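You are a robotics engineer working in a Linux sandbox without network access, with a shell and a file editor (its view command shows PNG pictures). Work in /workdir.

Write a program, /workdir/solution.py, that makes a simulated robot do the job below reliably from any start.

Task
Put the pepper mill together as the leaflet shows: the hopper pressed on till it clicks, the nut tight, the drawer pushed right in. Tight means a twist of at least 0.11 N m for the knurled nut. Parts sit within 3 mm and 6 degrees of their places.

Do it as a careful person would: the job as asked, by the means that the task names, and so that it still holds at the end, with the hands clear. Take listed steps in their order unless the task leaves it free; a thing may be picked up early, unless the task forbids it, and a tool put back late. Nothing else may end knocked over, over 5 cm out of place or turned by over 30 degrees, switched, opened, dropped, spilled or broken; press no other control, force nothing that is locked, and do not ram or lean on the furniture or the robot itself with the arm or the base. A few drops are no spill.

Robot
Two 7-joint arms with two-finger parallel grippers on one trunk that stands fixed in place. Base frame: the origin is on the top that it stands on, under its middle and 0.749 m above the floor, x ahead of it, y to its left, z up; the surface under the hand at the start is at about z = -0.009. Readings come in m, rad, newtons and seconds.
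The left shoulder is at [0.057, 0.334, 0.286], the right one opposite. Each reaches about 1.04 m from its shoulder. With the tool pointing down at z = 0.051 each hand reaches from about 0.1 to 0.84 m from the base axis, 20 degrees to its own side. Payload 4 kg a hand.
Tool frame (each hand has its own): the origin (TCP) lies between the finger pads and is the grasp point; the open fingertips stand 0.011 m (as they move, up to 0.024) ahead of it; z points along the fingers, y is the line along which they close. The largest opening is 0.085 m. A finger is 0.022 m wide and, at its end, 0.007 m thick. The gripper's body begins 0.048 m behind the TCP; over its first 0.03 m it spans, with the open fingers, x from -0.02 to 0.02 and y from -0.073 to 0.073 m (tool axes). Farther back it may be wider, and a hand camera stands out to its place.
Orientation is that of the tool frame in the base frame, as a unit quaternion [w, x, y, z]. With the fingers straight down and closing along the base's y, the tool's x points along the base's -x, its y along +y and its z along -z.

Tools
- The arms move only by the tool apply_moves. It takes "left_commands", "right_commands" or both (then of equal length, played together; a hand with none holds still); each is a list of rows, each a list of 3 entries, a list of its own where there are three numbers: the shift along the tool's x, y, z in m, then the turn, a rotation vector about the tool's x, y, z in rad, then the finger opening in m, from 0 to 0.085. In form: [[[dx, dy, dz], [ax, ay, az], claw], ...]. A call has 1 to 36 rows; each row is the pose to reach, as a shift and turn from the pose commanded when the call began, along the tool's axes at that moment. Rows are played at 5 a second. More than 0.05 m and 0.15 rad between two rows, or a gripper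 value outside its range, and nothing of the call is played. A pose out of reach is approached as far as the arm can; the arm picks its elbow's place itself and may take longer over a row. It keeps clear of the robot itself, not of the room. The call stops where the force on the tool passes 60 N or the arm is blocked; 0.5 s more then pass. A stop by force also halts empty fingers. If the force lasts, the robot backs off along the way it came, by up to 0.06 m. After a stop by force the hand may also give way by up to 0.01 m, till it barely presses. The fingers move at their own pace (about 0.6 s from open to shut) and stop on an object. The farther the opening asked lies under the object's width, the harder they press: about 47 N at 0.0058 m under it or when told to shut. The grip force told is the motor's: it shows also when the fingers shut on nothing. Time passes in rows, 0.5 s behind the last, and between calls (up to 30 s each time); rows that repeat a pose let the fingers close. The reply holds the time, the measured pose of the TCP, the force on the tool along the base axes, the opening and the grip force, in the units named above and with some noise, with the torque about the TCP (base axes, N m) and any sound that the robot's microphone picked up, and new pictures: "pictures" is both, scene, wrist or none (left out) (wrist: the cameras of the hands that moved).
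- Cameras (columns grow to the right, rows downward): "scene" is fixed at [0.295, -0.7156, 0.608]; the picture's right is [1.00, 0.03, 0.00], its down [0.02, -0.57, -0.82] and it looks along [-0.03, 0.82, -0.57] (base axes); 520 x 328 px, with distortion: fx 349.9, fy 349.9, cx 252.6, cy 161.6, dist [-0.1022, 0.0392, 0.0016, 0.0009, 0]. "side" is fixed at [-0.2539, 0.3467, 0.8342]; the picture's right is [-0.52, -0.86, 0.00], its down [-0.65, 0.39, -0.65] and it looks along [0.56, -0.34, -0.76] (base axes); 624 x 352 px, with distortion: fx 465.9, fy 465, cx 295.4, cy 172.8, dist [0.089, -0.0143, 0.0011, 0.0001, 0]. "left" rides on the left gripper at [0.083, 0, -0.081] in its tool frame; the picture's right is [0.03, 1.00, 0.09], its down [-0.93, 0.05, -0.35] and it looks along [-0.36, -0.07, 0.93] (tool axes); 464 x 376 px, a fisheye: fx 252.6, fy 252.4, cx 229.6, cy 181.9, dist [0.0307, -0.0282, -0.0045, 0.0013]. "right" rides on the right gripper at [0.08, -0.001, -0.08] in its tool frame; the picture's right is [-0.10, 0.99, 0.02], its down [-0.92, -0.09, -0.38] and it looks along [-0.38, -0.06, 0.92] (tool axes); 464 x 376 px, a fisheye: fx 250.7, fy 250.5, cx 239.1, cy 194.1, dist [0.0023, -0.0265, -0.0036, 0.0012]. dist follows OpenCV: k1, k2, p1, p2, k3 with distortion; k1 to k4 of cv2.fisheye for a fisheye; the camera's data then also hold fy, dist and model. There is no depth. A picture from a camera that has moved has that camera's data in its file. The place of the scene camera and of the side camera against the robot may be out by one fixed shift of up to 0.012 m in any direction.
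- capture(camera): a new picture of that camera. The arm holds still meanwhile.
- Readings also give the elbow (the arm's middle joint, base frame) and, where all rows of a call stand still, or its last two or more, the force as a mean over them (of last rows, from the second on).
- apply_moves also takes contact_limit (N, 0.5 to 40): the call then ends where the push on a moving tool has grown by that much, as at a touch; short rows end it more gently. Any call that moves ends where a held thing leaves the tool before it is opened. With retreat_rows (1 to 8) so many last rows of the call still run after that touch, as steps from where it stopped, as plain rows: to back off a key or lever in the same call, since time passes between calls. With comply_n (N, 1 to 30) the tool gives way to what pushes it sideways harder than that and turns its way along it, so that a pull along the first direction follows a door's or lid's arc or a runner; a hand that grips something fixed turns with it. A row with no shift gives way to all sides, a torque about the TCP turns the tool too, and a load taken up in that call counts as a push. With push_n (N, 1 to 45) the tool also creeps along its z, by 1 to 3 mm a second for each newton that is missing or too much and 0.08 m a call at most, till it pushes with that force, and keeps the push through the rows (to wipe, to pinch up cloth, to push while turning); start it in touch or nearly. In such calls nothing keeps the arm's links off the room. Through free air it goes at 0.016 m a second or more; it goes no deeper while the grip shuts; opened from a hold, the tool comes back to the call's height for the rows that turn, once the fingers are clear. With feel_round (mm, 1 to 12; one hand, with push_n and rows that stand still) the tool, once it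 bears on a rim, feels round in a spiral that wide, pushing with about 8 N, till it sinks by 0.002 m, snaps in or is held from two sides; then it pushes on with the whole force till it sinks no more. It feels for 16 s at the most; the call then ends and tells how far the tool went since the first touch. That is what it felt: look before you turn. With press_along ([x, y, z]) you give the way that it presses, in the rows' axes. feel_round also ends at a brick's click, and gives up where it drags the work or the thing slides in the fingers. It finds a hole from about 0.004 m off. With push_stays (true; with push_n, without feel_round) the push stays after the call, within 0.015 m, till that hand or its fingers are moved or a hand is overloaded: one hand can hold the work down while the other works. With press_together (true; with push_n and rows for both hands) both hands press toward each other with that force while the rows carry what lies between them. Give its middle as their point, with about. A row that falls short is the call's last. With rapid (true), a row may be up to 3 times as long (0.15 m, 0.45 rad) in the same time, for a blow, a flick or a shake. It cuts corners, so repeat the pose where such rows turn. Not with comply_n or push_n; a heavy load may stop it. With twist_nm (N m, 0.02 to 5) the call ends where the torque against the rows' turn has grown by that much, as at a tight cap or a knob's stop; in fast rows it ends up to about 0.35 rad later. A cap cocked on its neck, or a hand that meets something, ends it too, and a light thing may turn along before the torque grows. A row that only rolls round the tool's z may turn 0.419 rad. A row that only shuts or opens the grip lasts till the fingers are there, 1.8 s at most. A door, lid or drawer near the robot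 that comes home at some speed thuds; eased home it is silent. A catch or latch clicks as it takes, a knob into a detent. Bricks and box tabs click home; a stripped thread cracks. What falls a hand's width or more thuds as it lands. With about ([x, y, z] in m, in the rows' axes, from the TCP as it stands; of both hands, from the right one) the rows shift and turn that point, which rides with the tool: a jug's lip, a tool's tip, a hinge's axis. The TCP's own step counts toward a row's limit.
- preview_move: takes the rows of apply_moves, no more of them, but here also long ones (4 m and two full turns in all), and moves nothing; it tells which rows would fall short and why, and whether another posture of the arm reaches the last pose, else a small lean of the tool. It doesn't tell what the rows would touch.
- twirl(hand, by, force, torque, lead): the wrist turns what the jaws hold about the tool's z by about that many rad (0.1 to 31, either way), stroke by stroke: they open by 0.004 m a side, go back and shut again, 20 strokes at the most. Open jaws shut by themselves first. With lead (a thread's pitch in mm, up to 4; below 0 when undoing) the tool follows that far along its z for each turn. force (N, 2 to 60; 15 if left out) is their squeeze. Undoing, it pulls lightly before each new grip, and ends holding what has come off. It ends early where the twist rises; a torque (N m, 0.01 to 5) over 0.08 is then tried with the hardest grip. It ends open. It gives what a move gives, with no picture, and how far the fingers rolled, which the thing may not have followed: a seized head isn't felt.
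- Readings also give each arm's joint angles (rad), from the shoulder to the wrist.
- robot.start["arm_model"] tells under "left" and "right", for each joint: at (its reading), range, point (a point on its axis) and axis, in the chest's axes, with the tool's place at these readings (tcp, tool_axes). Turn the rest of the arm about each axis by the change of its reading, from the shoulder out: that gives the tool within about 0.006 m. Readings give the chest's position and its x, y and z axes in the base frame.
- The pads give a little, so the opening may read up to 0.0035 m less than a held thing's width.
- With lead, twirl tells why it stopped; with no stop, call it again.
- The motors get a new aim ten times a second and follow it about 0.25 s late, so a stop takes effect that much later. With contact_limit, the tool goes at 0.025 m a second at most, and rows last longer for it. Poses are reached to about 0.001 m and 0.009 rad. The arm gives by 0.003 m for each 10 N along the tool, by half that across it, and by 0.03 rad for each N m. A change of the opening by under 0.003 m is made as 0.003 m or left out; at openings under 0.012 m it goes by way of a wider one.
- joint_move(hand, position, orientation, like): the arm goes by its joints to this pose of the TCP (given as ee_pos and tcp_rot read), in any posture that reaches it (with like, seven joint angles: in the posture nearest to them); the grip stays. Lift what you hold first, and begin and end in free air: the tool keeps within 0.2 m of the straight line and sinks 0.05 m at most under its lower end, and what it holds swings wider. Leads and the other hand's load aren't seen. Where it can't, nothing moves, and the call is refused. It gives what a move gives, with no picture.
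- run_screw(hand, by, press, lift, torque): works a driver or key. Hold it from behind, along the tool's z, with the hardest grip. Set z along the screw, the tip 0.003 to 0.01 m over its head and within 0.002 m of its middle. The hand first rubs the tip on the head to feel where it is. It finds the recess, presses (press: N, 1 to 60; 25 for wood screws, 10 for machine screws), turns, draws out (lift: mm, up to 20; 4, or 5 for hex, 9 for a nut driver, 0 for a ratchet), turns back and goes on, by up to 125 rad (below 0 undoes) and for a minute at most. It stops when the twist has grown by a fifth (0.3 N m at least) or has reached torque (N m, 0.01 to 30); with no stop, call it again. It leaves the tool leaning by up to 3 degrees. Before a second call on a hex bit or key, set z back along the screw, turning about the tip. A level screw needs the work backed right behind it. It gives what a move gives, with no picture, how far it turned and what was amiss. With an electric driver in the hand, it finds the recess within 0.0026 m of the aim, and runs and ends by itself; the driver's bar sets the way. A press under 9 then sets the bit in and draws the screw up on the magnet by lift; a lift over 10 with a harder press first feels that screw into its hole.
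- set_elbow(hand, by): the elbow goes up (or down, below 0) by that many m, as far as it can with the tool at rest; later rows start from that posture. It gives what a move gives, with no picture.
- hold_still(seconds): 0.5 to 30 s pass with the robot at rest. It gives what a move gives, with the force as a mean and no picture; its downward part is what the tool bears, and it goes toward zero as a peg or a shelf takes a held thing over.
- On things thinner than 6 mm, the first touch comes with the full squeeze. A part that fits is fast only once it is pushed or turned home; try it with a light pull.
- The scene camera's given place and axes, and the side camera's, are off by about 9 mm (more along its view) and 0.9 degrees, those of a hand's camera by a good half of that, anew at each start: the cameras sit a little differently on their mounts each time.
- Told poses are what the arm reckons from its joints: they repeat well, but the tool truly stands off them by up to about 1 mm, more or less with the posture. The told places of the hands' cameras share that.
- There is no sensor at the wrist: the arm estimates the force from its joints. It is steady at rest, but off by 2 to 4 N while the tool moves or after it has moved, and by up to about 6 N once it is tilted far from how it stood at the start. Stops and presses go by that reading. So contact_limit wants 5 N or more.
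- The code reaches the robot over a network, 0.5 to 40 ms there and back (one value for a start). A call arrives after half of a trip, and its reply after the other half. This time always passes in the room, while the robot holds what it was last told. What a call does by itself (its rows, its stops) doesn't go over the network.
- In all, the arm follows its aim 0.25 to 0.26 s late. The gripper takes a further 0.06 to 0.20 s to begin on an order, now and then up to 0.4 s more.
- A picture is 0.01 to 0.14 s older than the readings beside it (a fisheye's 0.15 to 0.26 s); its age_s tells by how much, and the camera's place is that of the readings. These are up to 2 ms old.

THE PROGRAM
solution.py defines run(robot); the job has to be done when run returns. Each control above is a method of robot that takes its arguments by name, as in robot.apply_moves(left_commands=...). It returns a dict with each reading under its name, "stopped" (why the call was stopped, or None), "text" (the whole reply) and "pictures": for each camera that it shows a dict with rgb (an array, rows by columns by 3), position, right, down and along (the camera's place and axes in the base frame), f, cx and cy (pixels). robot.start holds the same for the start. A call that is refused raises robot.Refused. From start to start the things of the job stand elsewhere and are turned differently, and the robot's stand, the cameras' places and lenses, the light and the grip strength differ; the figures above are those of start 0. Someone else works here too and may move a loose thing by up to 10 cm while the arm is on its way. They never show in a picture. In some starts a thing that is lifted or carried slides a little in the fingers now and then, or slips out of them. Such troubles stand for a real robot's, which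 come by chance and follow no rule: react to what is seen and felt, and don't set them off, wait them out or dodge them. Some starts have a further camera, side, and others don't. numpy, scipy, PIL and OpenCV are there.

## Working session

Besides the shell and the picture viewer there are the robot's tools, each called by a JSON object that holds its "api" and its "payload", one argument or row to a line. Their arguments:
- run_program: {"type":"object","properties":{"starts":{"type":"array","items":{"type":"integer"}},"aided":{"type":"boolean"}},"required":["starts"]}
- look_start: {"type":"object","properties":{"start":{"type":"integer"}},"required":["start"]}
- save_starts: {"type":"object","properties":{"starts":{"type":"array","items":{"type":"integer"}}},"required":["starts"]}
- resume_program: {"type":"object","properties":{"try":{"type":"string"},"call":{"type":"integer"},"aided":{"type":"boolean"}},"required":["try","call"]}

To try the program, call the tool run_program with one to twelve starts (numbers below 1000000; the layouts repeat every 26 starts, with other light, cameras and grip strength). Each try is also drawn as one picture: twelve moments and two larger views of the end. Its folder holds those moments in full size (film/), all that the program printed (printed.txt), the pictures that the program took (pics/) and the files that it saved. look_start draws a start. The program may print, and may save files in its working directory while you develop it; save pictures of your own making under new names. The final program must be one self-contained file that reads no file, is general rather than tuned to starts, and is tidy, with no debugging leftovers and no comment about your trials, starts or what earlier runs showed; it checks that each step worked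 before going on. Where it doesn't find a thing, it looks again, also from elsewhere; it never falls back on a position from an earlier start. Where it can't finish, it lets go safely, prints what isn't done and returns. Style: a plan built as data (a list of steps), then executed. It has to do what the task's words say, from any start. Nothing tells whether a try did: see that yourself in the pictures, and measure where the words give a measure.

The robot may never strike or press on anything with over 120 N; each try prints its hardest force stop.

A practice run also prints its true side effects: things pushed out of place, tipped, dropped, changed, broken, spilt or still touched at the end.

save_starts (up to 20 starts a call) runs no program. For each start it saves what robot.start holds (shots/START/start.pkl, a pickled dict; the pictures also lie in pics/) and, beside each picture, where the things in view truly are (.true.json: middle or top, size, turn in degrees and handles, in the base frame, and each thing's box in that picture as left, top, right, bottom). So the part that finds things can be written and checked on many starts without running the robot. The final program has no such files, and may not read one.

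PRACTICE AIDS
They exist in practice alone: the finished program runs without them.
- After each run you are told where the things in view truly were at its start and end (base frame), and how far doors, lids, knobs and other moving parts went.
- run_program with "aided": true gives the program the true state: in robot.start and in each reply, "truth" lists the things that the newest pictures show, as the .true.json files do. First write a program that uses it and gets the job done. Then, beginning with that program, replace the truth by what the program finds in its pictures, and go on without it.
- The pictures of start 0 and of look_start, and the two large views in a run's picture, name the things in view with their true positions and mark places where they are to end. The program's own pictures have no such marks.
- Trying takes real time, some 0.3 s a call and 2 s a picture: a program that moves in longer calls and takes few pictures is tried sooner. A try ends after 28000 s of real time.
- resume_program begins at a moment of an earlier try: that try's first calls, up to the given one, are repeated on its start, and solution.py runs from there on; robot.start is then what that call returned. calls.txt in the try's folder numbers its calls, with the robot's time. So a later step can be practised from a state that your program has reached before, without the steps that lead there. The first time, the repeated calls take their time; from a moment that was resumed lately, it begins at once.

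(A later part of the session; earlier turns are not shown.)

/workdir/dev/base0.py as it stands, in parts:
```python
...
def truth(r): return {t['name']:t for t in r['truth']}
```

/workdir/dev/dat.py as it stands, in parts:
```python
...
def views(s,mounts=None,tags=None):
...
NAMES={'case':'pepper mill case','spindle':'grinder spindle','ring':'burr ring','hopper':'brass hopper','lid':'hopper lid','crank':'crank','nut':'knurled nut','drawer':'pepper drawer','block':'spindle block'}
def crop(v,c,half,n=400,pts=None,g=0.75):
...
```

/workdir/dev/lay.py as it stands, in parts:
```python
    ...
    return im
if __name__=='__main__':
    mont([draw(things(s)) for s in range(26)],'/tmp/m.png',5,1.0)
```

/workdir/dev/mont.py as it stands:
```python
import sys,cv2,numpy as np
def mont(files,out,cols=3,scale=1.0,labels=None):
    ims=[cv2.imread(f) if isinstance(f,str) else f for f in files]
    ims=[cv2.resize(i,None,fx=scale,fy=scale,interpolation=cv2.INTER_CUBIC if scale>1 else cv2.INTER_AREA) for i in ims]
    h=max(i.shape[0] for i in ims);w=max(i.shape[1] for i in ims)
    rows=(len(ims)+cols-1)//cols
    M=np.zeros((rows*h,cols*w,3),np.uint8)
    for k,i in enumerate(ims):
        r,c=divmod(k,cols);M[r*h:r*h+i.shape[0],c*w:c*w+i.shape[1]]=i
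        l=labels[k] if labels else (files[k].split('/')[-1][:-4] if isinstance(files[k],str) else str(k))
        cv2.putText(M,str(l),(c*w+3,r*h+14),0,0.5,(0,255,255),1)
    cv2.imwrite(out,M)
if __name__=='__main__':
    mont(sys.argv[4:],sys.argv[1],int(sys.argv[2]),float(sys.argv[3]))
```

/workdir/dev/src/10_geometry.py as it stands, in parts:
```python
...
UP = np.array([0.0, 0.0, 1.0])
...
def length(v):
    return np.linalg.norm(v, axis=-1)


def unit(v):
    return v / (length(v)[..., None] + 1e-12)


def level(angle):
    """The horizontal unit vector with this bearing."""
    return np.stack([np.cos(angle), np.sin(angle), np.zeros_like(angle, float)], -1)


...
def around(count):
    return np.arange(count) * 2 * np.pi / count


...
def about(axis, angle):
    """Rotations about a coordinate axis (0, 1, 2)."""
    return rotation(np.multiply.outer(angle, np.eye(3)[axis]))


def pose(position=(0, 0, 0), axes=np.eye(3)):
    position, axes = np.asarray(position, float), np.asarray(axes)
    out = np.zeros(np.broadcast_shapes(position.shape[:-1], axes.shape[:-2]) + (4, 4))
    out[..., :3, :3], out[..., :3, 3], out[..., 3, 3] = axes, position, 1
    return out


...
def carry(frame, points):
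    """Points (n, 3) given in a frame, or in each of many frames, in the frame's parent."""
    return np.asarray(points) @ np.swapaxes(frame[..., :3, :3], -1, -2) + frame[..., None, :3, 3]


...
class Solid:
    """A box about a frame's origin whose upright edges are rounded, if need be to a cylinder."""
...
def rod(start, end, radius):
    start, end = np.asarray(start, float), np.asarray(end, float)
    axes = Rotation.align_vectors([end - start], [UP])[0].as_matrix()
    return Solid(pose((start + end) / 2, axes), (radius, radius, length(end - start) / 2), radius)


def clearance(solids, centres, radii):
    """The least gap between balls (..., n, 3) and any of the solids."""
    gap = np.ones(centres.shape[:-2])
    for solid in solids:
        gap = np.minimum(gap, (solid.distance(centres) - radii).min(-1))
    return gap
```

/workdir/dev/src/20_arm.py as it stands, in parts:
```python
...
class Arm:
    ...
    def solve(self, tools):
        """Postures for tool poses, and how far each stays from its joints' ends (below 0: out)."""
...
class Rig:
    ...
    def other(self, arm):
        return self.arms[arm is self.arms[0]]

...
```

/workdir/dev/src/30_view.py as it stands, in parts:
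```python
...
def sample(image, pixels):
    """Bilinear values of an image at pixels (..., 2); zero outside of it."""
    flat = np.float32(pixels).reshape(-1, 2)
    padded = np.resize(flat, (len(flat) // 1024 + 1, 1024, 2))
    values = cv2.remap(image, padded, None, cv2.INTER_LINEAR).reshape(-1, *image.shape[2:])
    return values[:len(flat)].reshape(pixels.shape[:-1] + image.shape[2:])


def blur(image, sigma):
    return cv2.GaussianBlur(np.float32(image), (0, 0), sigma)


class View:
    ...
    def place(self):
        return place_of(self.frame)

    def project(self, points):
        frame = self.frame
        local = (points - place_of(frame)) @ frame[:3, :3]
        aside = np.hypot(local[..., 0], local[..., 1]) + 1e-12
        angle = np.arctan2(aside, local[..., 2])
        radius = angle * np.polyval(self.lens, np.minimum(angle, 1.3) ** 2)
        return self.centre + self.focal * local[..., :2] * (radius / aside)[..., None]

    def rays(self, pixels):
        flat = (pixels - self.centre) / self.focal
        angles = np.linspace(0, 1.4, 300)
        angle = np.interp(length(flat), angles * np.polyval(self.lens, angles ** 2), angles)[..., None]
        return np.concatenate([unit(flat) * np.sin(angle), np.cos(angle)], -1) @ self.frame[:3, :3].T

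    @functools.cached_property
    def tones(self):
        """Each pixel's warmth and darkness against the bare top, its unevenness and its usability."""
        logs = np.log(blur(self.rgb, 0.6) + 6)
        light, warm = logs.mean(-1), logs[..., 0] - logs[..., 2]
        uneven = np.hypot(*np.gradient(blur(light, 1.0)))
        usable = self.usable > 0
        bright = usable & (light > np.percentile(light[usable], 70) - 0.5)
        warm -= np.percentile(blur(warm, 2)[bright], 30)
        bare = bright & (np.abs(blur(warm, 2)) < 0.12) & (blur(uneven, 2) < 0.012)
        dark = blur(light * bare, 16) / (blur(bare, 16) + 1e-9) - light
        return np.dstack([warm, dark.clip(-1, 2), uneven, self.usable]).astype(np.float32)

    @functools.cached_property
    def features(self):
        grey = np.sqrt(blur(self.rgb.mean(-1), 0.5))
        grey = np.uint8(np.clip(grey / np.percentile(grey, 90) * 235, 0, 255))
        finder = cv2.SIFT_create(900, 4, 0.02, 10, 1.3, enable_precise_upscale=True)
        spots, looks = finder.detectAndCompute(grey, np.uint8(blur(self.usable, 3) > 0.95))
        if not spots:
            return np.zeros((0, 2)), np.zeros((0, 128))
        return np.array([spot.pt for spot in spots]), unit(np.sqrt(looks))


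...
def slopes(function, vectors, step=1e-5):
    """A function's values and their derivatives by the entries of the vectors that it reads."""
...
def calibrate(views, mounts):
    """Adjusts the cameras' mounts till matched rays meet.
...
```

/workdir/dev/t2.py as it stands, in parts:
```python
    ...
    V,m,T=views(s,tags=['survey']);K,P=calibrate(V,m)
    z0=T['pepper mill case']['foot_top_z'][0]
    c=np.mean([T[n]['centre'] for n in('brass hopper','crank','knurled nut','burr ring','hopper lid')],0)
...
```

View /tmp/m.png

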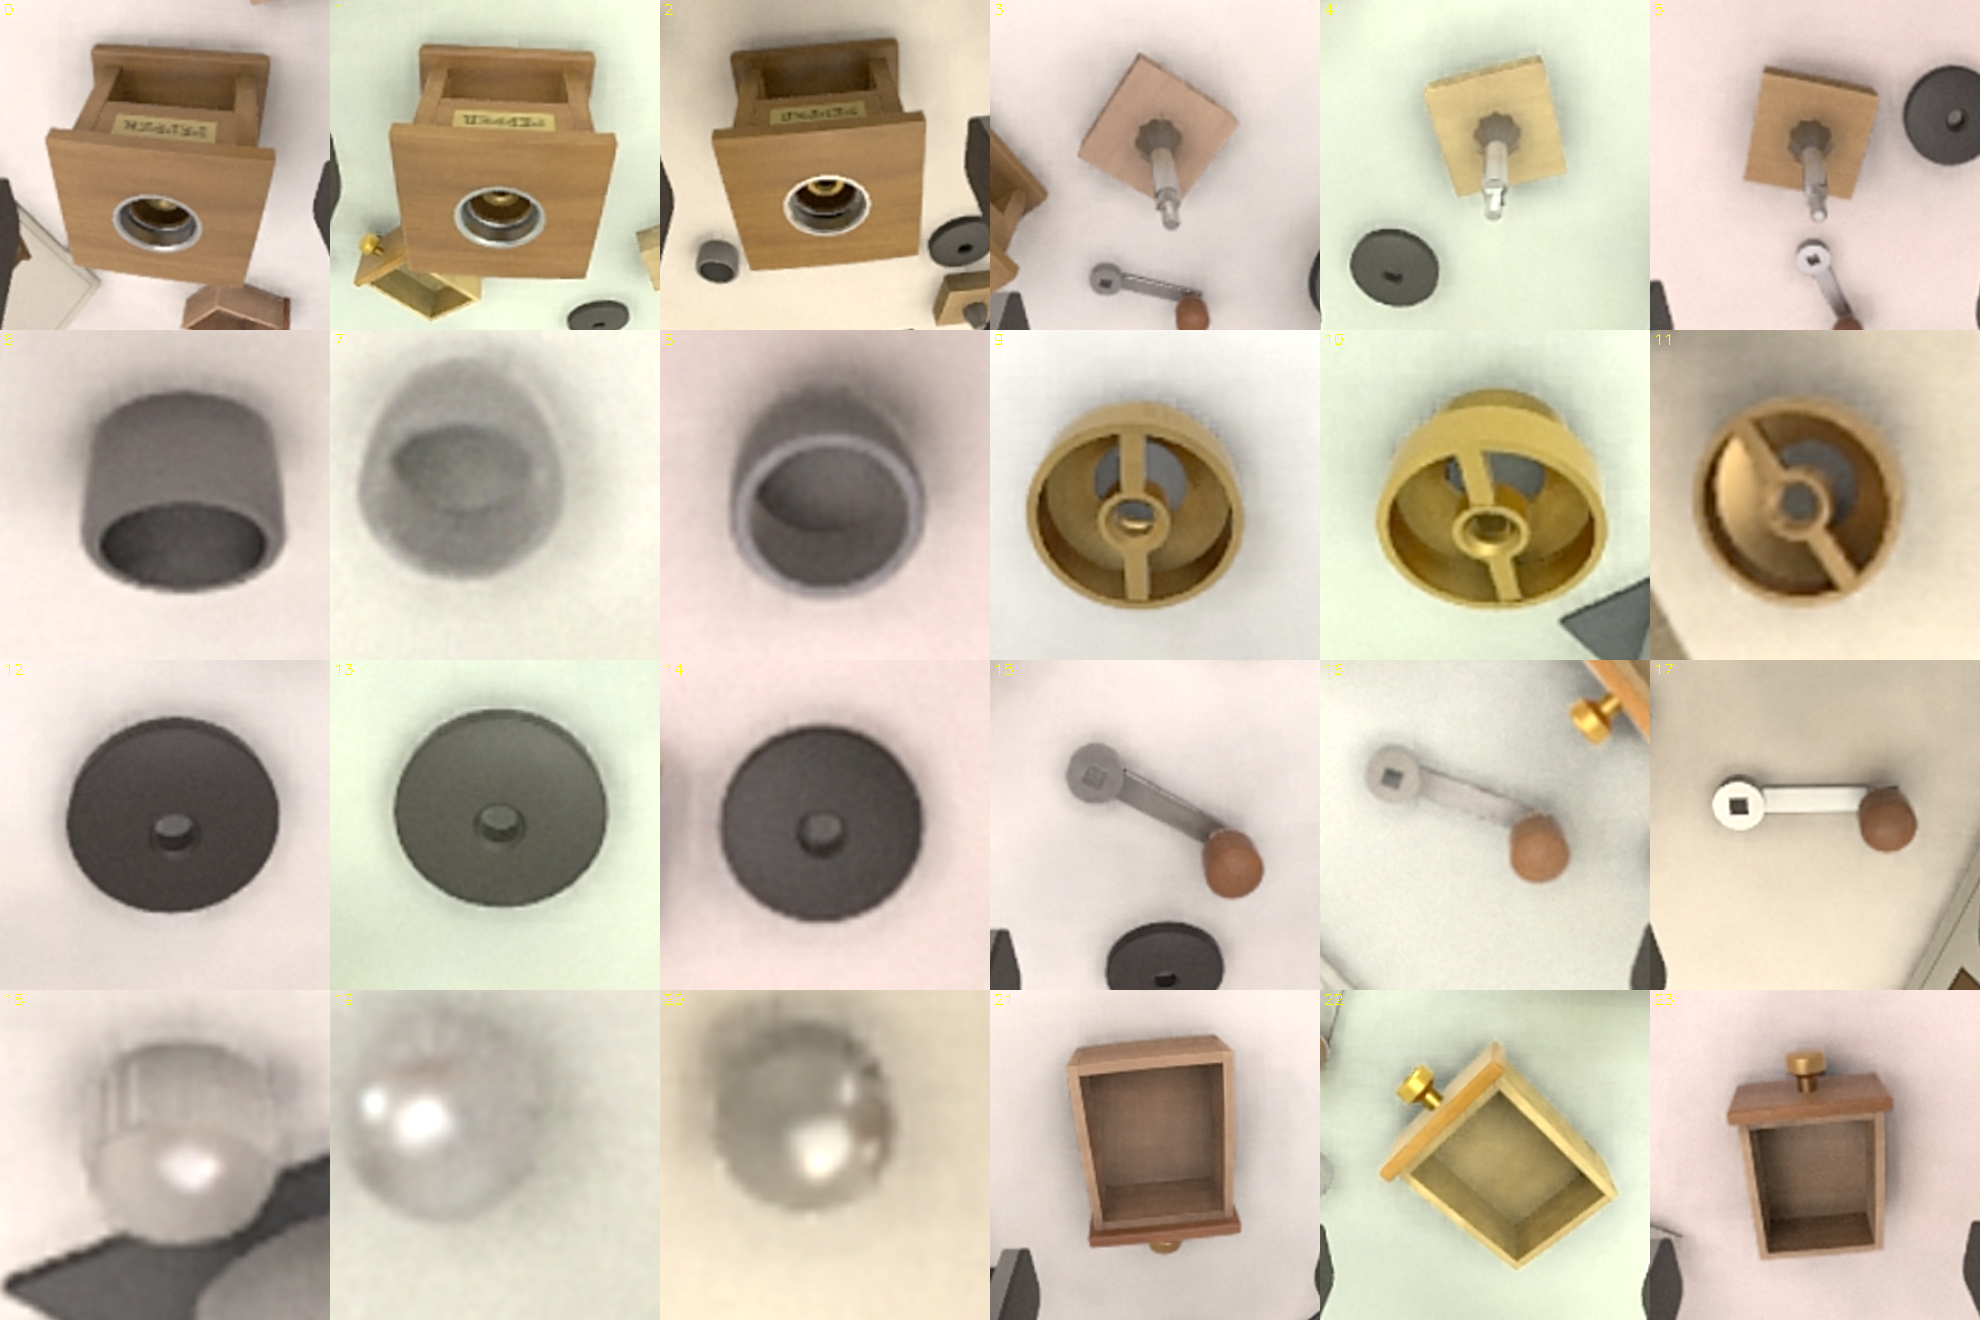

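```bash
cd /workdir && python - <<'E'
s=open('dev/src/30_view.py').read()
s=s.replace('''    @functools.cached_property
    def features''','''    @functools.cached_property
    def gradients(self):
        smooth = blur(self.rgb, 0.7)
        smooth += smooth - smooth.mean(-1, keepdims=True)
        return np.gradient(smooth / np.float32(np.percentile(self.rgb, 75) + 10), axis=(1, 0))

    def edges_near(self, pixels, across, reach):
        """For each pixel: how far off the likeliest edge lies along `across`, and how clear it is."""
        offsets = np.arange(-np.ceil(2 * reach) - 1, np.ceil(2 * reach) + 1.1, 0.5)
        line = pixels[:, None] + offsets[:, None] * across[:, None]
        by_column, by_row = (sample(gradient, line) for gradient in self.gradients)
        column, row = across.T[..., None, None]
        steep = length(by_column * column + by_row * row)
        clear = steep ** 2 / (steep ** 2 + 6 * length(by_column * row - by_row * column) ** 2 + 3e-4)
        before, at, after = steep[:, :-2], steep[:, 1:-1], steep[:, 2:]
        clear = (clear * (sample(self.usable, line) > 0.99))[:, 1:-1] * ((at > before) & (at >= after))
        offset = offsets[1:-1] + 0.25 * (after - before) / np.maximum(2 * at - before - after, 1e-6)
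        merit = clear * np.sqrt(at) * np.exp(-0.5 * (offsets[1:-1] / reach) ** 2)
        best = np.arange(len(pixels)), merit.argmax(1)
        return offset[best] * (clear[best] > 0), clear[best]

    @functools.cached_property
    def features''')
open('dev/src/30_view.py','w').write(s)
E
cat > dev/src/40_shapes.py <<'E'


# ---------------------------------------------------------------------------- edge models

MM = 0.001


@dataclass
class Shape:
    """Solids, and marks on them: a point, and a sharp edge's direction or a round face's normal."""
    solids: list
    points: np.ndarray
    directions: np.ndarray
    sharp: np.ndarray

    def __add__(self, other):
        return Shape(self.solids + other.solids, np.vstack([self.points, other.points]),
                     np.vstack([self.directions, other.directions]), np.r_[self.sharp, other.sharp])

    def at(self, x=0, z=0, axes=np.eye(3)):
        frame = pose((x * MM, 0, z * MM), axes)
        return Shape([Solid(frame @ s.frame, s.half, s.rounding) for s in self.solids],
                     carry(frame, self.points), self.directions @ axes.T, self.sharp)


def box(xs, width, zs):
    """A box, in mm; with no depth or no height, a rectangle drawn on another shape."""
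    low, high = np.array([xs, (-width / 2, width / 2), zs]).T * MM
    size, points, directions = high - low, [], []
    for axis in np.nonzero(size)[0]:
        count = int(size[axis] / 0.004) + 1
        shares = [(0, 1) if extent else (0,) for extent in size]
        shares[axis] = (np.arange(count) + 0.5) / count
        for share in itertools.product(*shares):
            points.append(low + size * share)
            directions.append(np.eye(3)[axis])
    solids = [Solid(pose(low + size / 2), size / 2)] if size.all() else []
    return Shape(solids, np.array(points), np.array(directions), np.ones(len(points), bool))


def circle(radius, z):
    turn = around(int(14 + 1.2 * radius))
    return Shape([], (radius * level(turn) + z * UP) * MM, level(turn + np.pi / 2), turn >= 0)


def turned(*profile):
    """The round faces of a turned part; its profile is given as (radius, z) in mm, going up."""
    solids, points, normals, outward = [], [], [], level(around(48))
    for (r0, z0), (r1, z1) in zip(profile, profile[1:]):
        solids.append(rod(z0 * MM * UP, z1 * MM * UP, min(r0, r1) * MM))
        count = int(np.hypot(r1 - r0, z1 - z0) / 4) + 1
        for share in (np.arange(count) + 0.5) / count:
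            points.append((r0 + share * (r1 - r0)) * outward + (z0 + share * (z1 - z0)) * UP)
            normals.append(unit((z1 - z0) * outward + (r0 - r1) * UP))
    return Shape(solids, np.vstack(points) * MM, np.vstack(normals), np.zeros(48 * len(points), bool))


def drum(radius, z0, z1):
    return turned((radius, z0), (radius, z1)) + circle(radius, z0) + circle(radius, z1)


def dome(radius, z0, z1):
    arc = np.linspace(0, np.pi / 2, 6)
    return turned(*zip(radius * np.cos(arc), z0 + (z1 - z0) * np.sin(arc)))
E
cat > dev/t4.py <<'E'
from dat import *
import time
B={
'case':(lambda w,h,tp,b,ow,oh,ro,ri,zc,bp:box((-w,w),2*w,(0,bp))+box((-w,w),2*w,(h-tp,h))+box((-b,b),2*b,(bp,h-tp))+box((b,b),ow,(bp,oh))+circle(ro,zc)+circle(ri,zc),[47,80,7,40,58,45,20,17,80.3,10],-90),
'block':(lambda w,h,r,z1,z2:box((-w,w),2*w,(0,h))+turned((r,z1),(r,z2)),[29.5,20,5,42,78],0),
'ring':(lambda r,h,ri:drum(r,0,h)+circle(ri,h),[16.5,19.5,13.5],0),
'hopper':(lambda r,h,z1,ri,rh,rf,zf:drum(r,z1,h)+circle(ri,h)+circle(rh,h)+drum(rf,0,zf),[28.5,33,20,26,9,22,8],0),
'lid':(lambda r,h,rh,zh:drum(r,0,h)+circle(rh,zh),[28.5,6.5,6.5,11],0),
'crank':(lambda r,h,sq,aw,ah,kx,kr,kz,kt,k0:drum(r,0,h)+box((-sq,sq),2*sq,(h,h))+box((10,50),aw,(0,ah))+(turned((k0,8),(kr,kz))+dome(kr,kz,kt)).at(kx),[10.7,8,3.8,11,5,56,10.7,23,33,7],0),
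'nut':(lambda r,h,t:drum(r,0,h)+dome(r-0.5,h,t),[10.7,12,18],0),
'drawer':(lambda x0,x1,w,h,t,pw,ph,pt,kx,kr,kz:box((x0,x1),w,(0,h))+box((x0+t,x1-t),w-2*t,(h,h))+box((x1,x1+pt),pw,(0,ph))+drum(kr,kx,45).at(0,kz,about(1,np.pi/2)),[-45,25,57.5,33,4,63,36,5,38,7,18],-90),
}
def outline(shape,frame,view):
    P=carry(frame,shape.points);D=unit(shape.directions@frame[:3,:3].T);to=unit(view.place-P)
    k=np.nonzero(shape.sharp|(np.abs((D*to).sum(1))<0.066*length(shape.directions[:,:2]).clip(0.5)*length(to[:,:2]).clip(0.4)))[0]
    loc=carry(np.linalg.inv(frame),[view.place])[0]
    ray=shape.points[k,None]+unit(loc-shape.points[k])[:,None]*np.geomspace(0.001,0.12,30)[:,None]
    k=k[clearance(shape.solids,ray,0)>-0.0004]
    px=view.project(P[k]);d=unit(view.project(P[k]+1e-4*D[k])-px)
    return k,px,np.where(shape.sharp[k,None],d[:,::-1]*(1,-1),d)
def frame_of(k,t):
    yaw=np.radians(t['yaw']+B[k][2]);c=np.array(t['centre'])
    if k=='crank': c=c-0.028*level(yaw)
    return np.array([c[0],c[1],yaw])
def run(s,free):
    V,m,T=views(s);K,_=calibrate([v for v in V if v.tag=='survey'],m);m0=m.copy()
    z0=np.mean([t['foot_top_z'][0] for n,t in T.items() if n in(NAMES[k] for k in B)])
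    sc=np.array([(sum(T[NAMES['case']]['size'])+T[NAMES['drawer']]['size'][1]+T[NAMES['spindle']]['size'][2])/(0.094*2+0.08+0.09+0.095)])
    z=np.array([z0]);items=[]
    for k in B:
        W=[v for v in V if v.tag==NAMES['spindle' if k=='block' else k] and NAMES[k] in v.truth]
        if not W: continue
        W=[v for v in W if v.truth[NAMES[k]]['centre']==W[-1].truth[NAMES[k]]['centre']]
        q=frame_of(k,W[-1].truth[NAMES[k]]);items.append((k,q,q.copy(),np.array(B[k][1],float)*MM,W))
    F=lambda q:pose((q[0],q[1],z[0]),about(2,q[2])*sc[0])
    for it,reach in enumerate((5,4,3,2,2,1.5,1.5,1,1)):
        fr=free and it>2
        n=14+sum(3+len(d) for _,_,_,d,_ in items);H=np.zeros((n,n));g=np.zeros(n);H[:12,:12]=K;g[:12]=K@(m-m0);H[12,12]=0.0004**-2;g[12]=H[12,12]*(z[0]-z0);H[13,13]=1e12;o=14;sup={}
        for k,q,q0,d,W in items:
            sh=B[k][0](*d/MM);obs=[]
            for v in W:
                i,px,ac=outline(sh,F(q),v);off,cl=v.edges_near(px,ac,reach);obs.append((v,i,px+off[:,None]*ac,ac,cl))
            def res():
                s2=B[k][0](*d/MM) if fr else sh
                if len(s2.points)!=len(sh.points): s2=sh
                return np.concatenate([((v.project(carry(F(q),s2.points[i]))-t)*ac).sum(1) for v,i,t,ac,cl in obs])
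            r,J=slopes(res,[m,z,sc,q]+[d]*fr,1e-7);cl=np.concatenate([x[4] for x in obs]);w=cl/(1+(r/reach)**2)**2/1.0**2
            idx=np.r_[:14,o:o+J.shape[1]-14];H[np.ix_(idx,idx)]+=J.T*w@J;g[idx]+=J.T*w@r
            H[o+2,o+2]+=100 if k not in('ring','hopper','lid','nut') else 1e9
            dd=np.arange(o+3,o+3+len(d));H[dd,dd]+=0.0015**-2;g[dd]+=0.0015**-2*(d-np.array(B[k][1])*MM);o+=3+len(d);sup[k]=w.mean()
        st=-np.linalg.solve(H,g);m+=st[:12];z+=st[12];o=14
        for k,q,q0,d,W in items: q+=st[o:o+3];d+=st[o+3:o+3+len(d)];o+=3+len(d)
    print(s,'dm',((m-m0)*1000).round(1),' '.join(f"{k}({(q-q0)[0]*1000:.1f},{(q-q0)[1]*1000:.1f},{np.degrees(q-q0)[2]:.0f}|{sup[k]:.2f})" for k,q,q0,d,W in items),flush=True)
    return items,F
if __name__=='__main__':
    R={k:[] for k in B};ims=[]
    for s in map(int,sys.argv[2:]):
        items,F=run(s,int(sys.argv[1]))
        for k,q,q0,d,W in items:
            R[k].append(d/MM);sh=B[k][0](*d/MM);v=W[0]
            if k=='case': v=max(W,key=lambda v:v.place@level(q[2]))
            P=carry(F(q),sh.points);ims.append(crop(v,(P.max(0)+P.min(0))/2,length(np.ptp(sh.points,axis=0))*0.5,400,[(outline(sh,F(q),v)[1],(0,255,0))]))
    for k in R: print(k,np.median(R[k],0).round(1).tolist(),np.std(R[k],0).round(1).tolist())
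    mont(ims[:16],'/tmp/m.png',4)
E
time python dev/t4.py 1 17 20 10 9 3 22 5 11
```

```text
17 dm [ 0.5  0.9 -4.7 -0.5 -0.8 -0.5 -0.9  0.5 -5.  -3.2  1.   1.2] case(0.7,0.2,0|0.55) block(0.3,0.4,-0|0.64) ring(0.1,0.3,0|0.40) hopper(0.6,-0.2,-0|0.72) lid(0.6,0.8,0|0.67) crank(2.9,0.1,-0|0.48) nut(0.8,1.9,0|0.37) drawer(1.1,0.6,-0|0.35)
20 dm [-0.6  0.5 -2.2 -0.2  0.8  0.1  0.4 -0.  -2.5 -1.9 -0.7 -0.1] case(-0.4,0.7,0|0.62) block(-0.7,-0.3,0|0.59) ring(-0.0,-0.3,-0|0.32) hopper(0.5,1.1,-0|0.46) lid(0.1,1.3,0|0.52) crank(0.6,0.4,-1|0.52) nut(0.5,0.7,0|0.40) drawer(0.4,1.0,0|0.47)
10 dm [ 0.8  2.9 -8.5 -0.1  0.2  0.3 -1.   2.3 -8.3 -1.3  0.6  0.4] case(-0.5,0.2,-1|0.54) block(0.2,-0.6,0|0.68) ring(-0.7,0.5,-0|0.52) hopper(0.3,-0.5,-0|0.51) lid(-0.2,-0.0,0|0.54) crank(-0.5,0.3,-1|0.50) nut(-0.3,-0.6,0|0.39) drawer(-0.6,0.3,0|0.61)
9 dm [-1.   0.6 -3.6 -1.1  1.5  0.9 -1.1  0.1 -3.3 -2.1  1.5  0.4] case(0.2,0.2,-0|0.55) block(-1.5,-0.0,-0|0.71) ring(0.5,-0.7,0|0.44) hopper(0.7,-0.8,-0|0.65) lid(-0.9,0.4,-0|0.59) crank(0.5,-0.7,0|0.46) nut(-1.3,-0.4,0|0.45) drawer(-0.4,-1.2,-0|0.57)
3 dm [ 0.2  1.3 -4.8 -1.7 -0.  -0.1 -0.5  1.4 -4.4 -0.7  0.5  0.6] case(-0.6,-0.1,-0|0.55) block(-0.0,-0.1,-0|0.68) ring(0.1,0.2,-0|0.47) hopper(-0.3,-0.6,-0|0.70) lid(1.1,1.8,-0|0.69) crank(2.4,0.1,0|0.51) nut(0.7,-1.2,0|0.40) drawer(0.2,0.6,0|0.55)
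22 dm [ 0.4 -0.5  0.4 -0.8 -0.5 -0.4 -0.4 -0.6  0.2 -1.   0.6  0.7] case(0.1,-0.5,0|0.52) block(-0.3,0.2,-0|0.64) ring(-0.4,-0.9,0|0.50) hopper(0.1,-0.4,0|0.65) lid(-0.0,0.1,0|0.66) crank(-1.2,-0.1,-0|0.57) nut(-0.4,0.3,0|0.33) drawer(0.3,-0.8,-0|0.54)
5 dm [-0.1  0.6 -2.2 -1.5  0.6  0.4 -0.1  0.  -1.8 -1.5 -0.2  0.4] case(-0.2,-0.4,0|0.57) block(0.9,-0.8,-0|0.56) ring(-0.4,-1.6,0|0.62) hopper(1.9,0.5,0|0.48) lid(2.5,-0.6,-0|0.60) crank(0.6,-0.2,-0|0.48) nut(1.1,1.4,0|0.44) drawer(0.8,1.2,-0|0.58)
11 dm [-0.8 -0.6 -2.9 -3.2  1.1 -0.4 -1.1  0.2 -3.2 -1.9  1.7  0.4] case(-0.2,0.4,0|0.57) block(1.0,-0.2,-0|0.60) ring(-0.0,-0.7,0|0.48) hopper(0.6,-0.5,0|0.71) lid(0.6,0.2,0|0.63) crank(-0.0,0.4,-0|0.48) nut(0.8,-0.4,-0|0.47) drawer(1.1,0.6,0|0.65)
case [45.3, 80.7, 6.8, 39.1, 59.5, 43.5, 20.5, 17.4, 80.6, 11.8] [0.1, 0.5, 0.2, 0.1, 0.3, 0.4, 0.1, 0.1, 0.4, 0.4]
block [29.6, 19.8, 5.0, 42.0, 78.0] [0.1, 0.7, 0.2, 0.0, 0.1]
ring [16.0, 20.2, 13.5] [0.2, 0.5, 0.3]
hopper [28.4, 33.9, 19.9, 25.6, 9.5, 21.8, 8.0] [0.1, 0.9, 0.6, 0.1, 0.1, 0.7, 0.3]
lid [28.5, 6.3, 6.8, 11.2] [0.3, 0.8, 0.2, 0.5]
crank [10.3, 8.7, 3.7, 10.6, 4.5, 55.8, 11.4, 24.5, 34.0, 6.6] [0.1, 0.4, 0.0, 0.6, 0.8, 0.9, 0.2, 0.6, 0.3, 1.0]
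nut [11.0, 12.4, 18.1] [0.1, 0.9, 0.1]
drawer [-44.5, 24.4, 57.2, 31.5, 4.0, 62.1, 36.0, 5.4, 39.0, 7.3, 18.9] [0.6, 0.4, 0.6, 0.7, 0.1, 0.7, 1.1, 0.5, 0.2, 0.6, 0.3]
real	0m34.380s
user	0m39.330s
sys	0m0.724s
```

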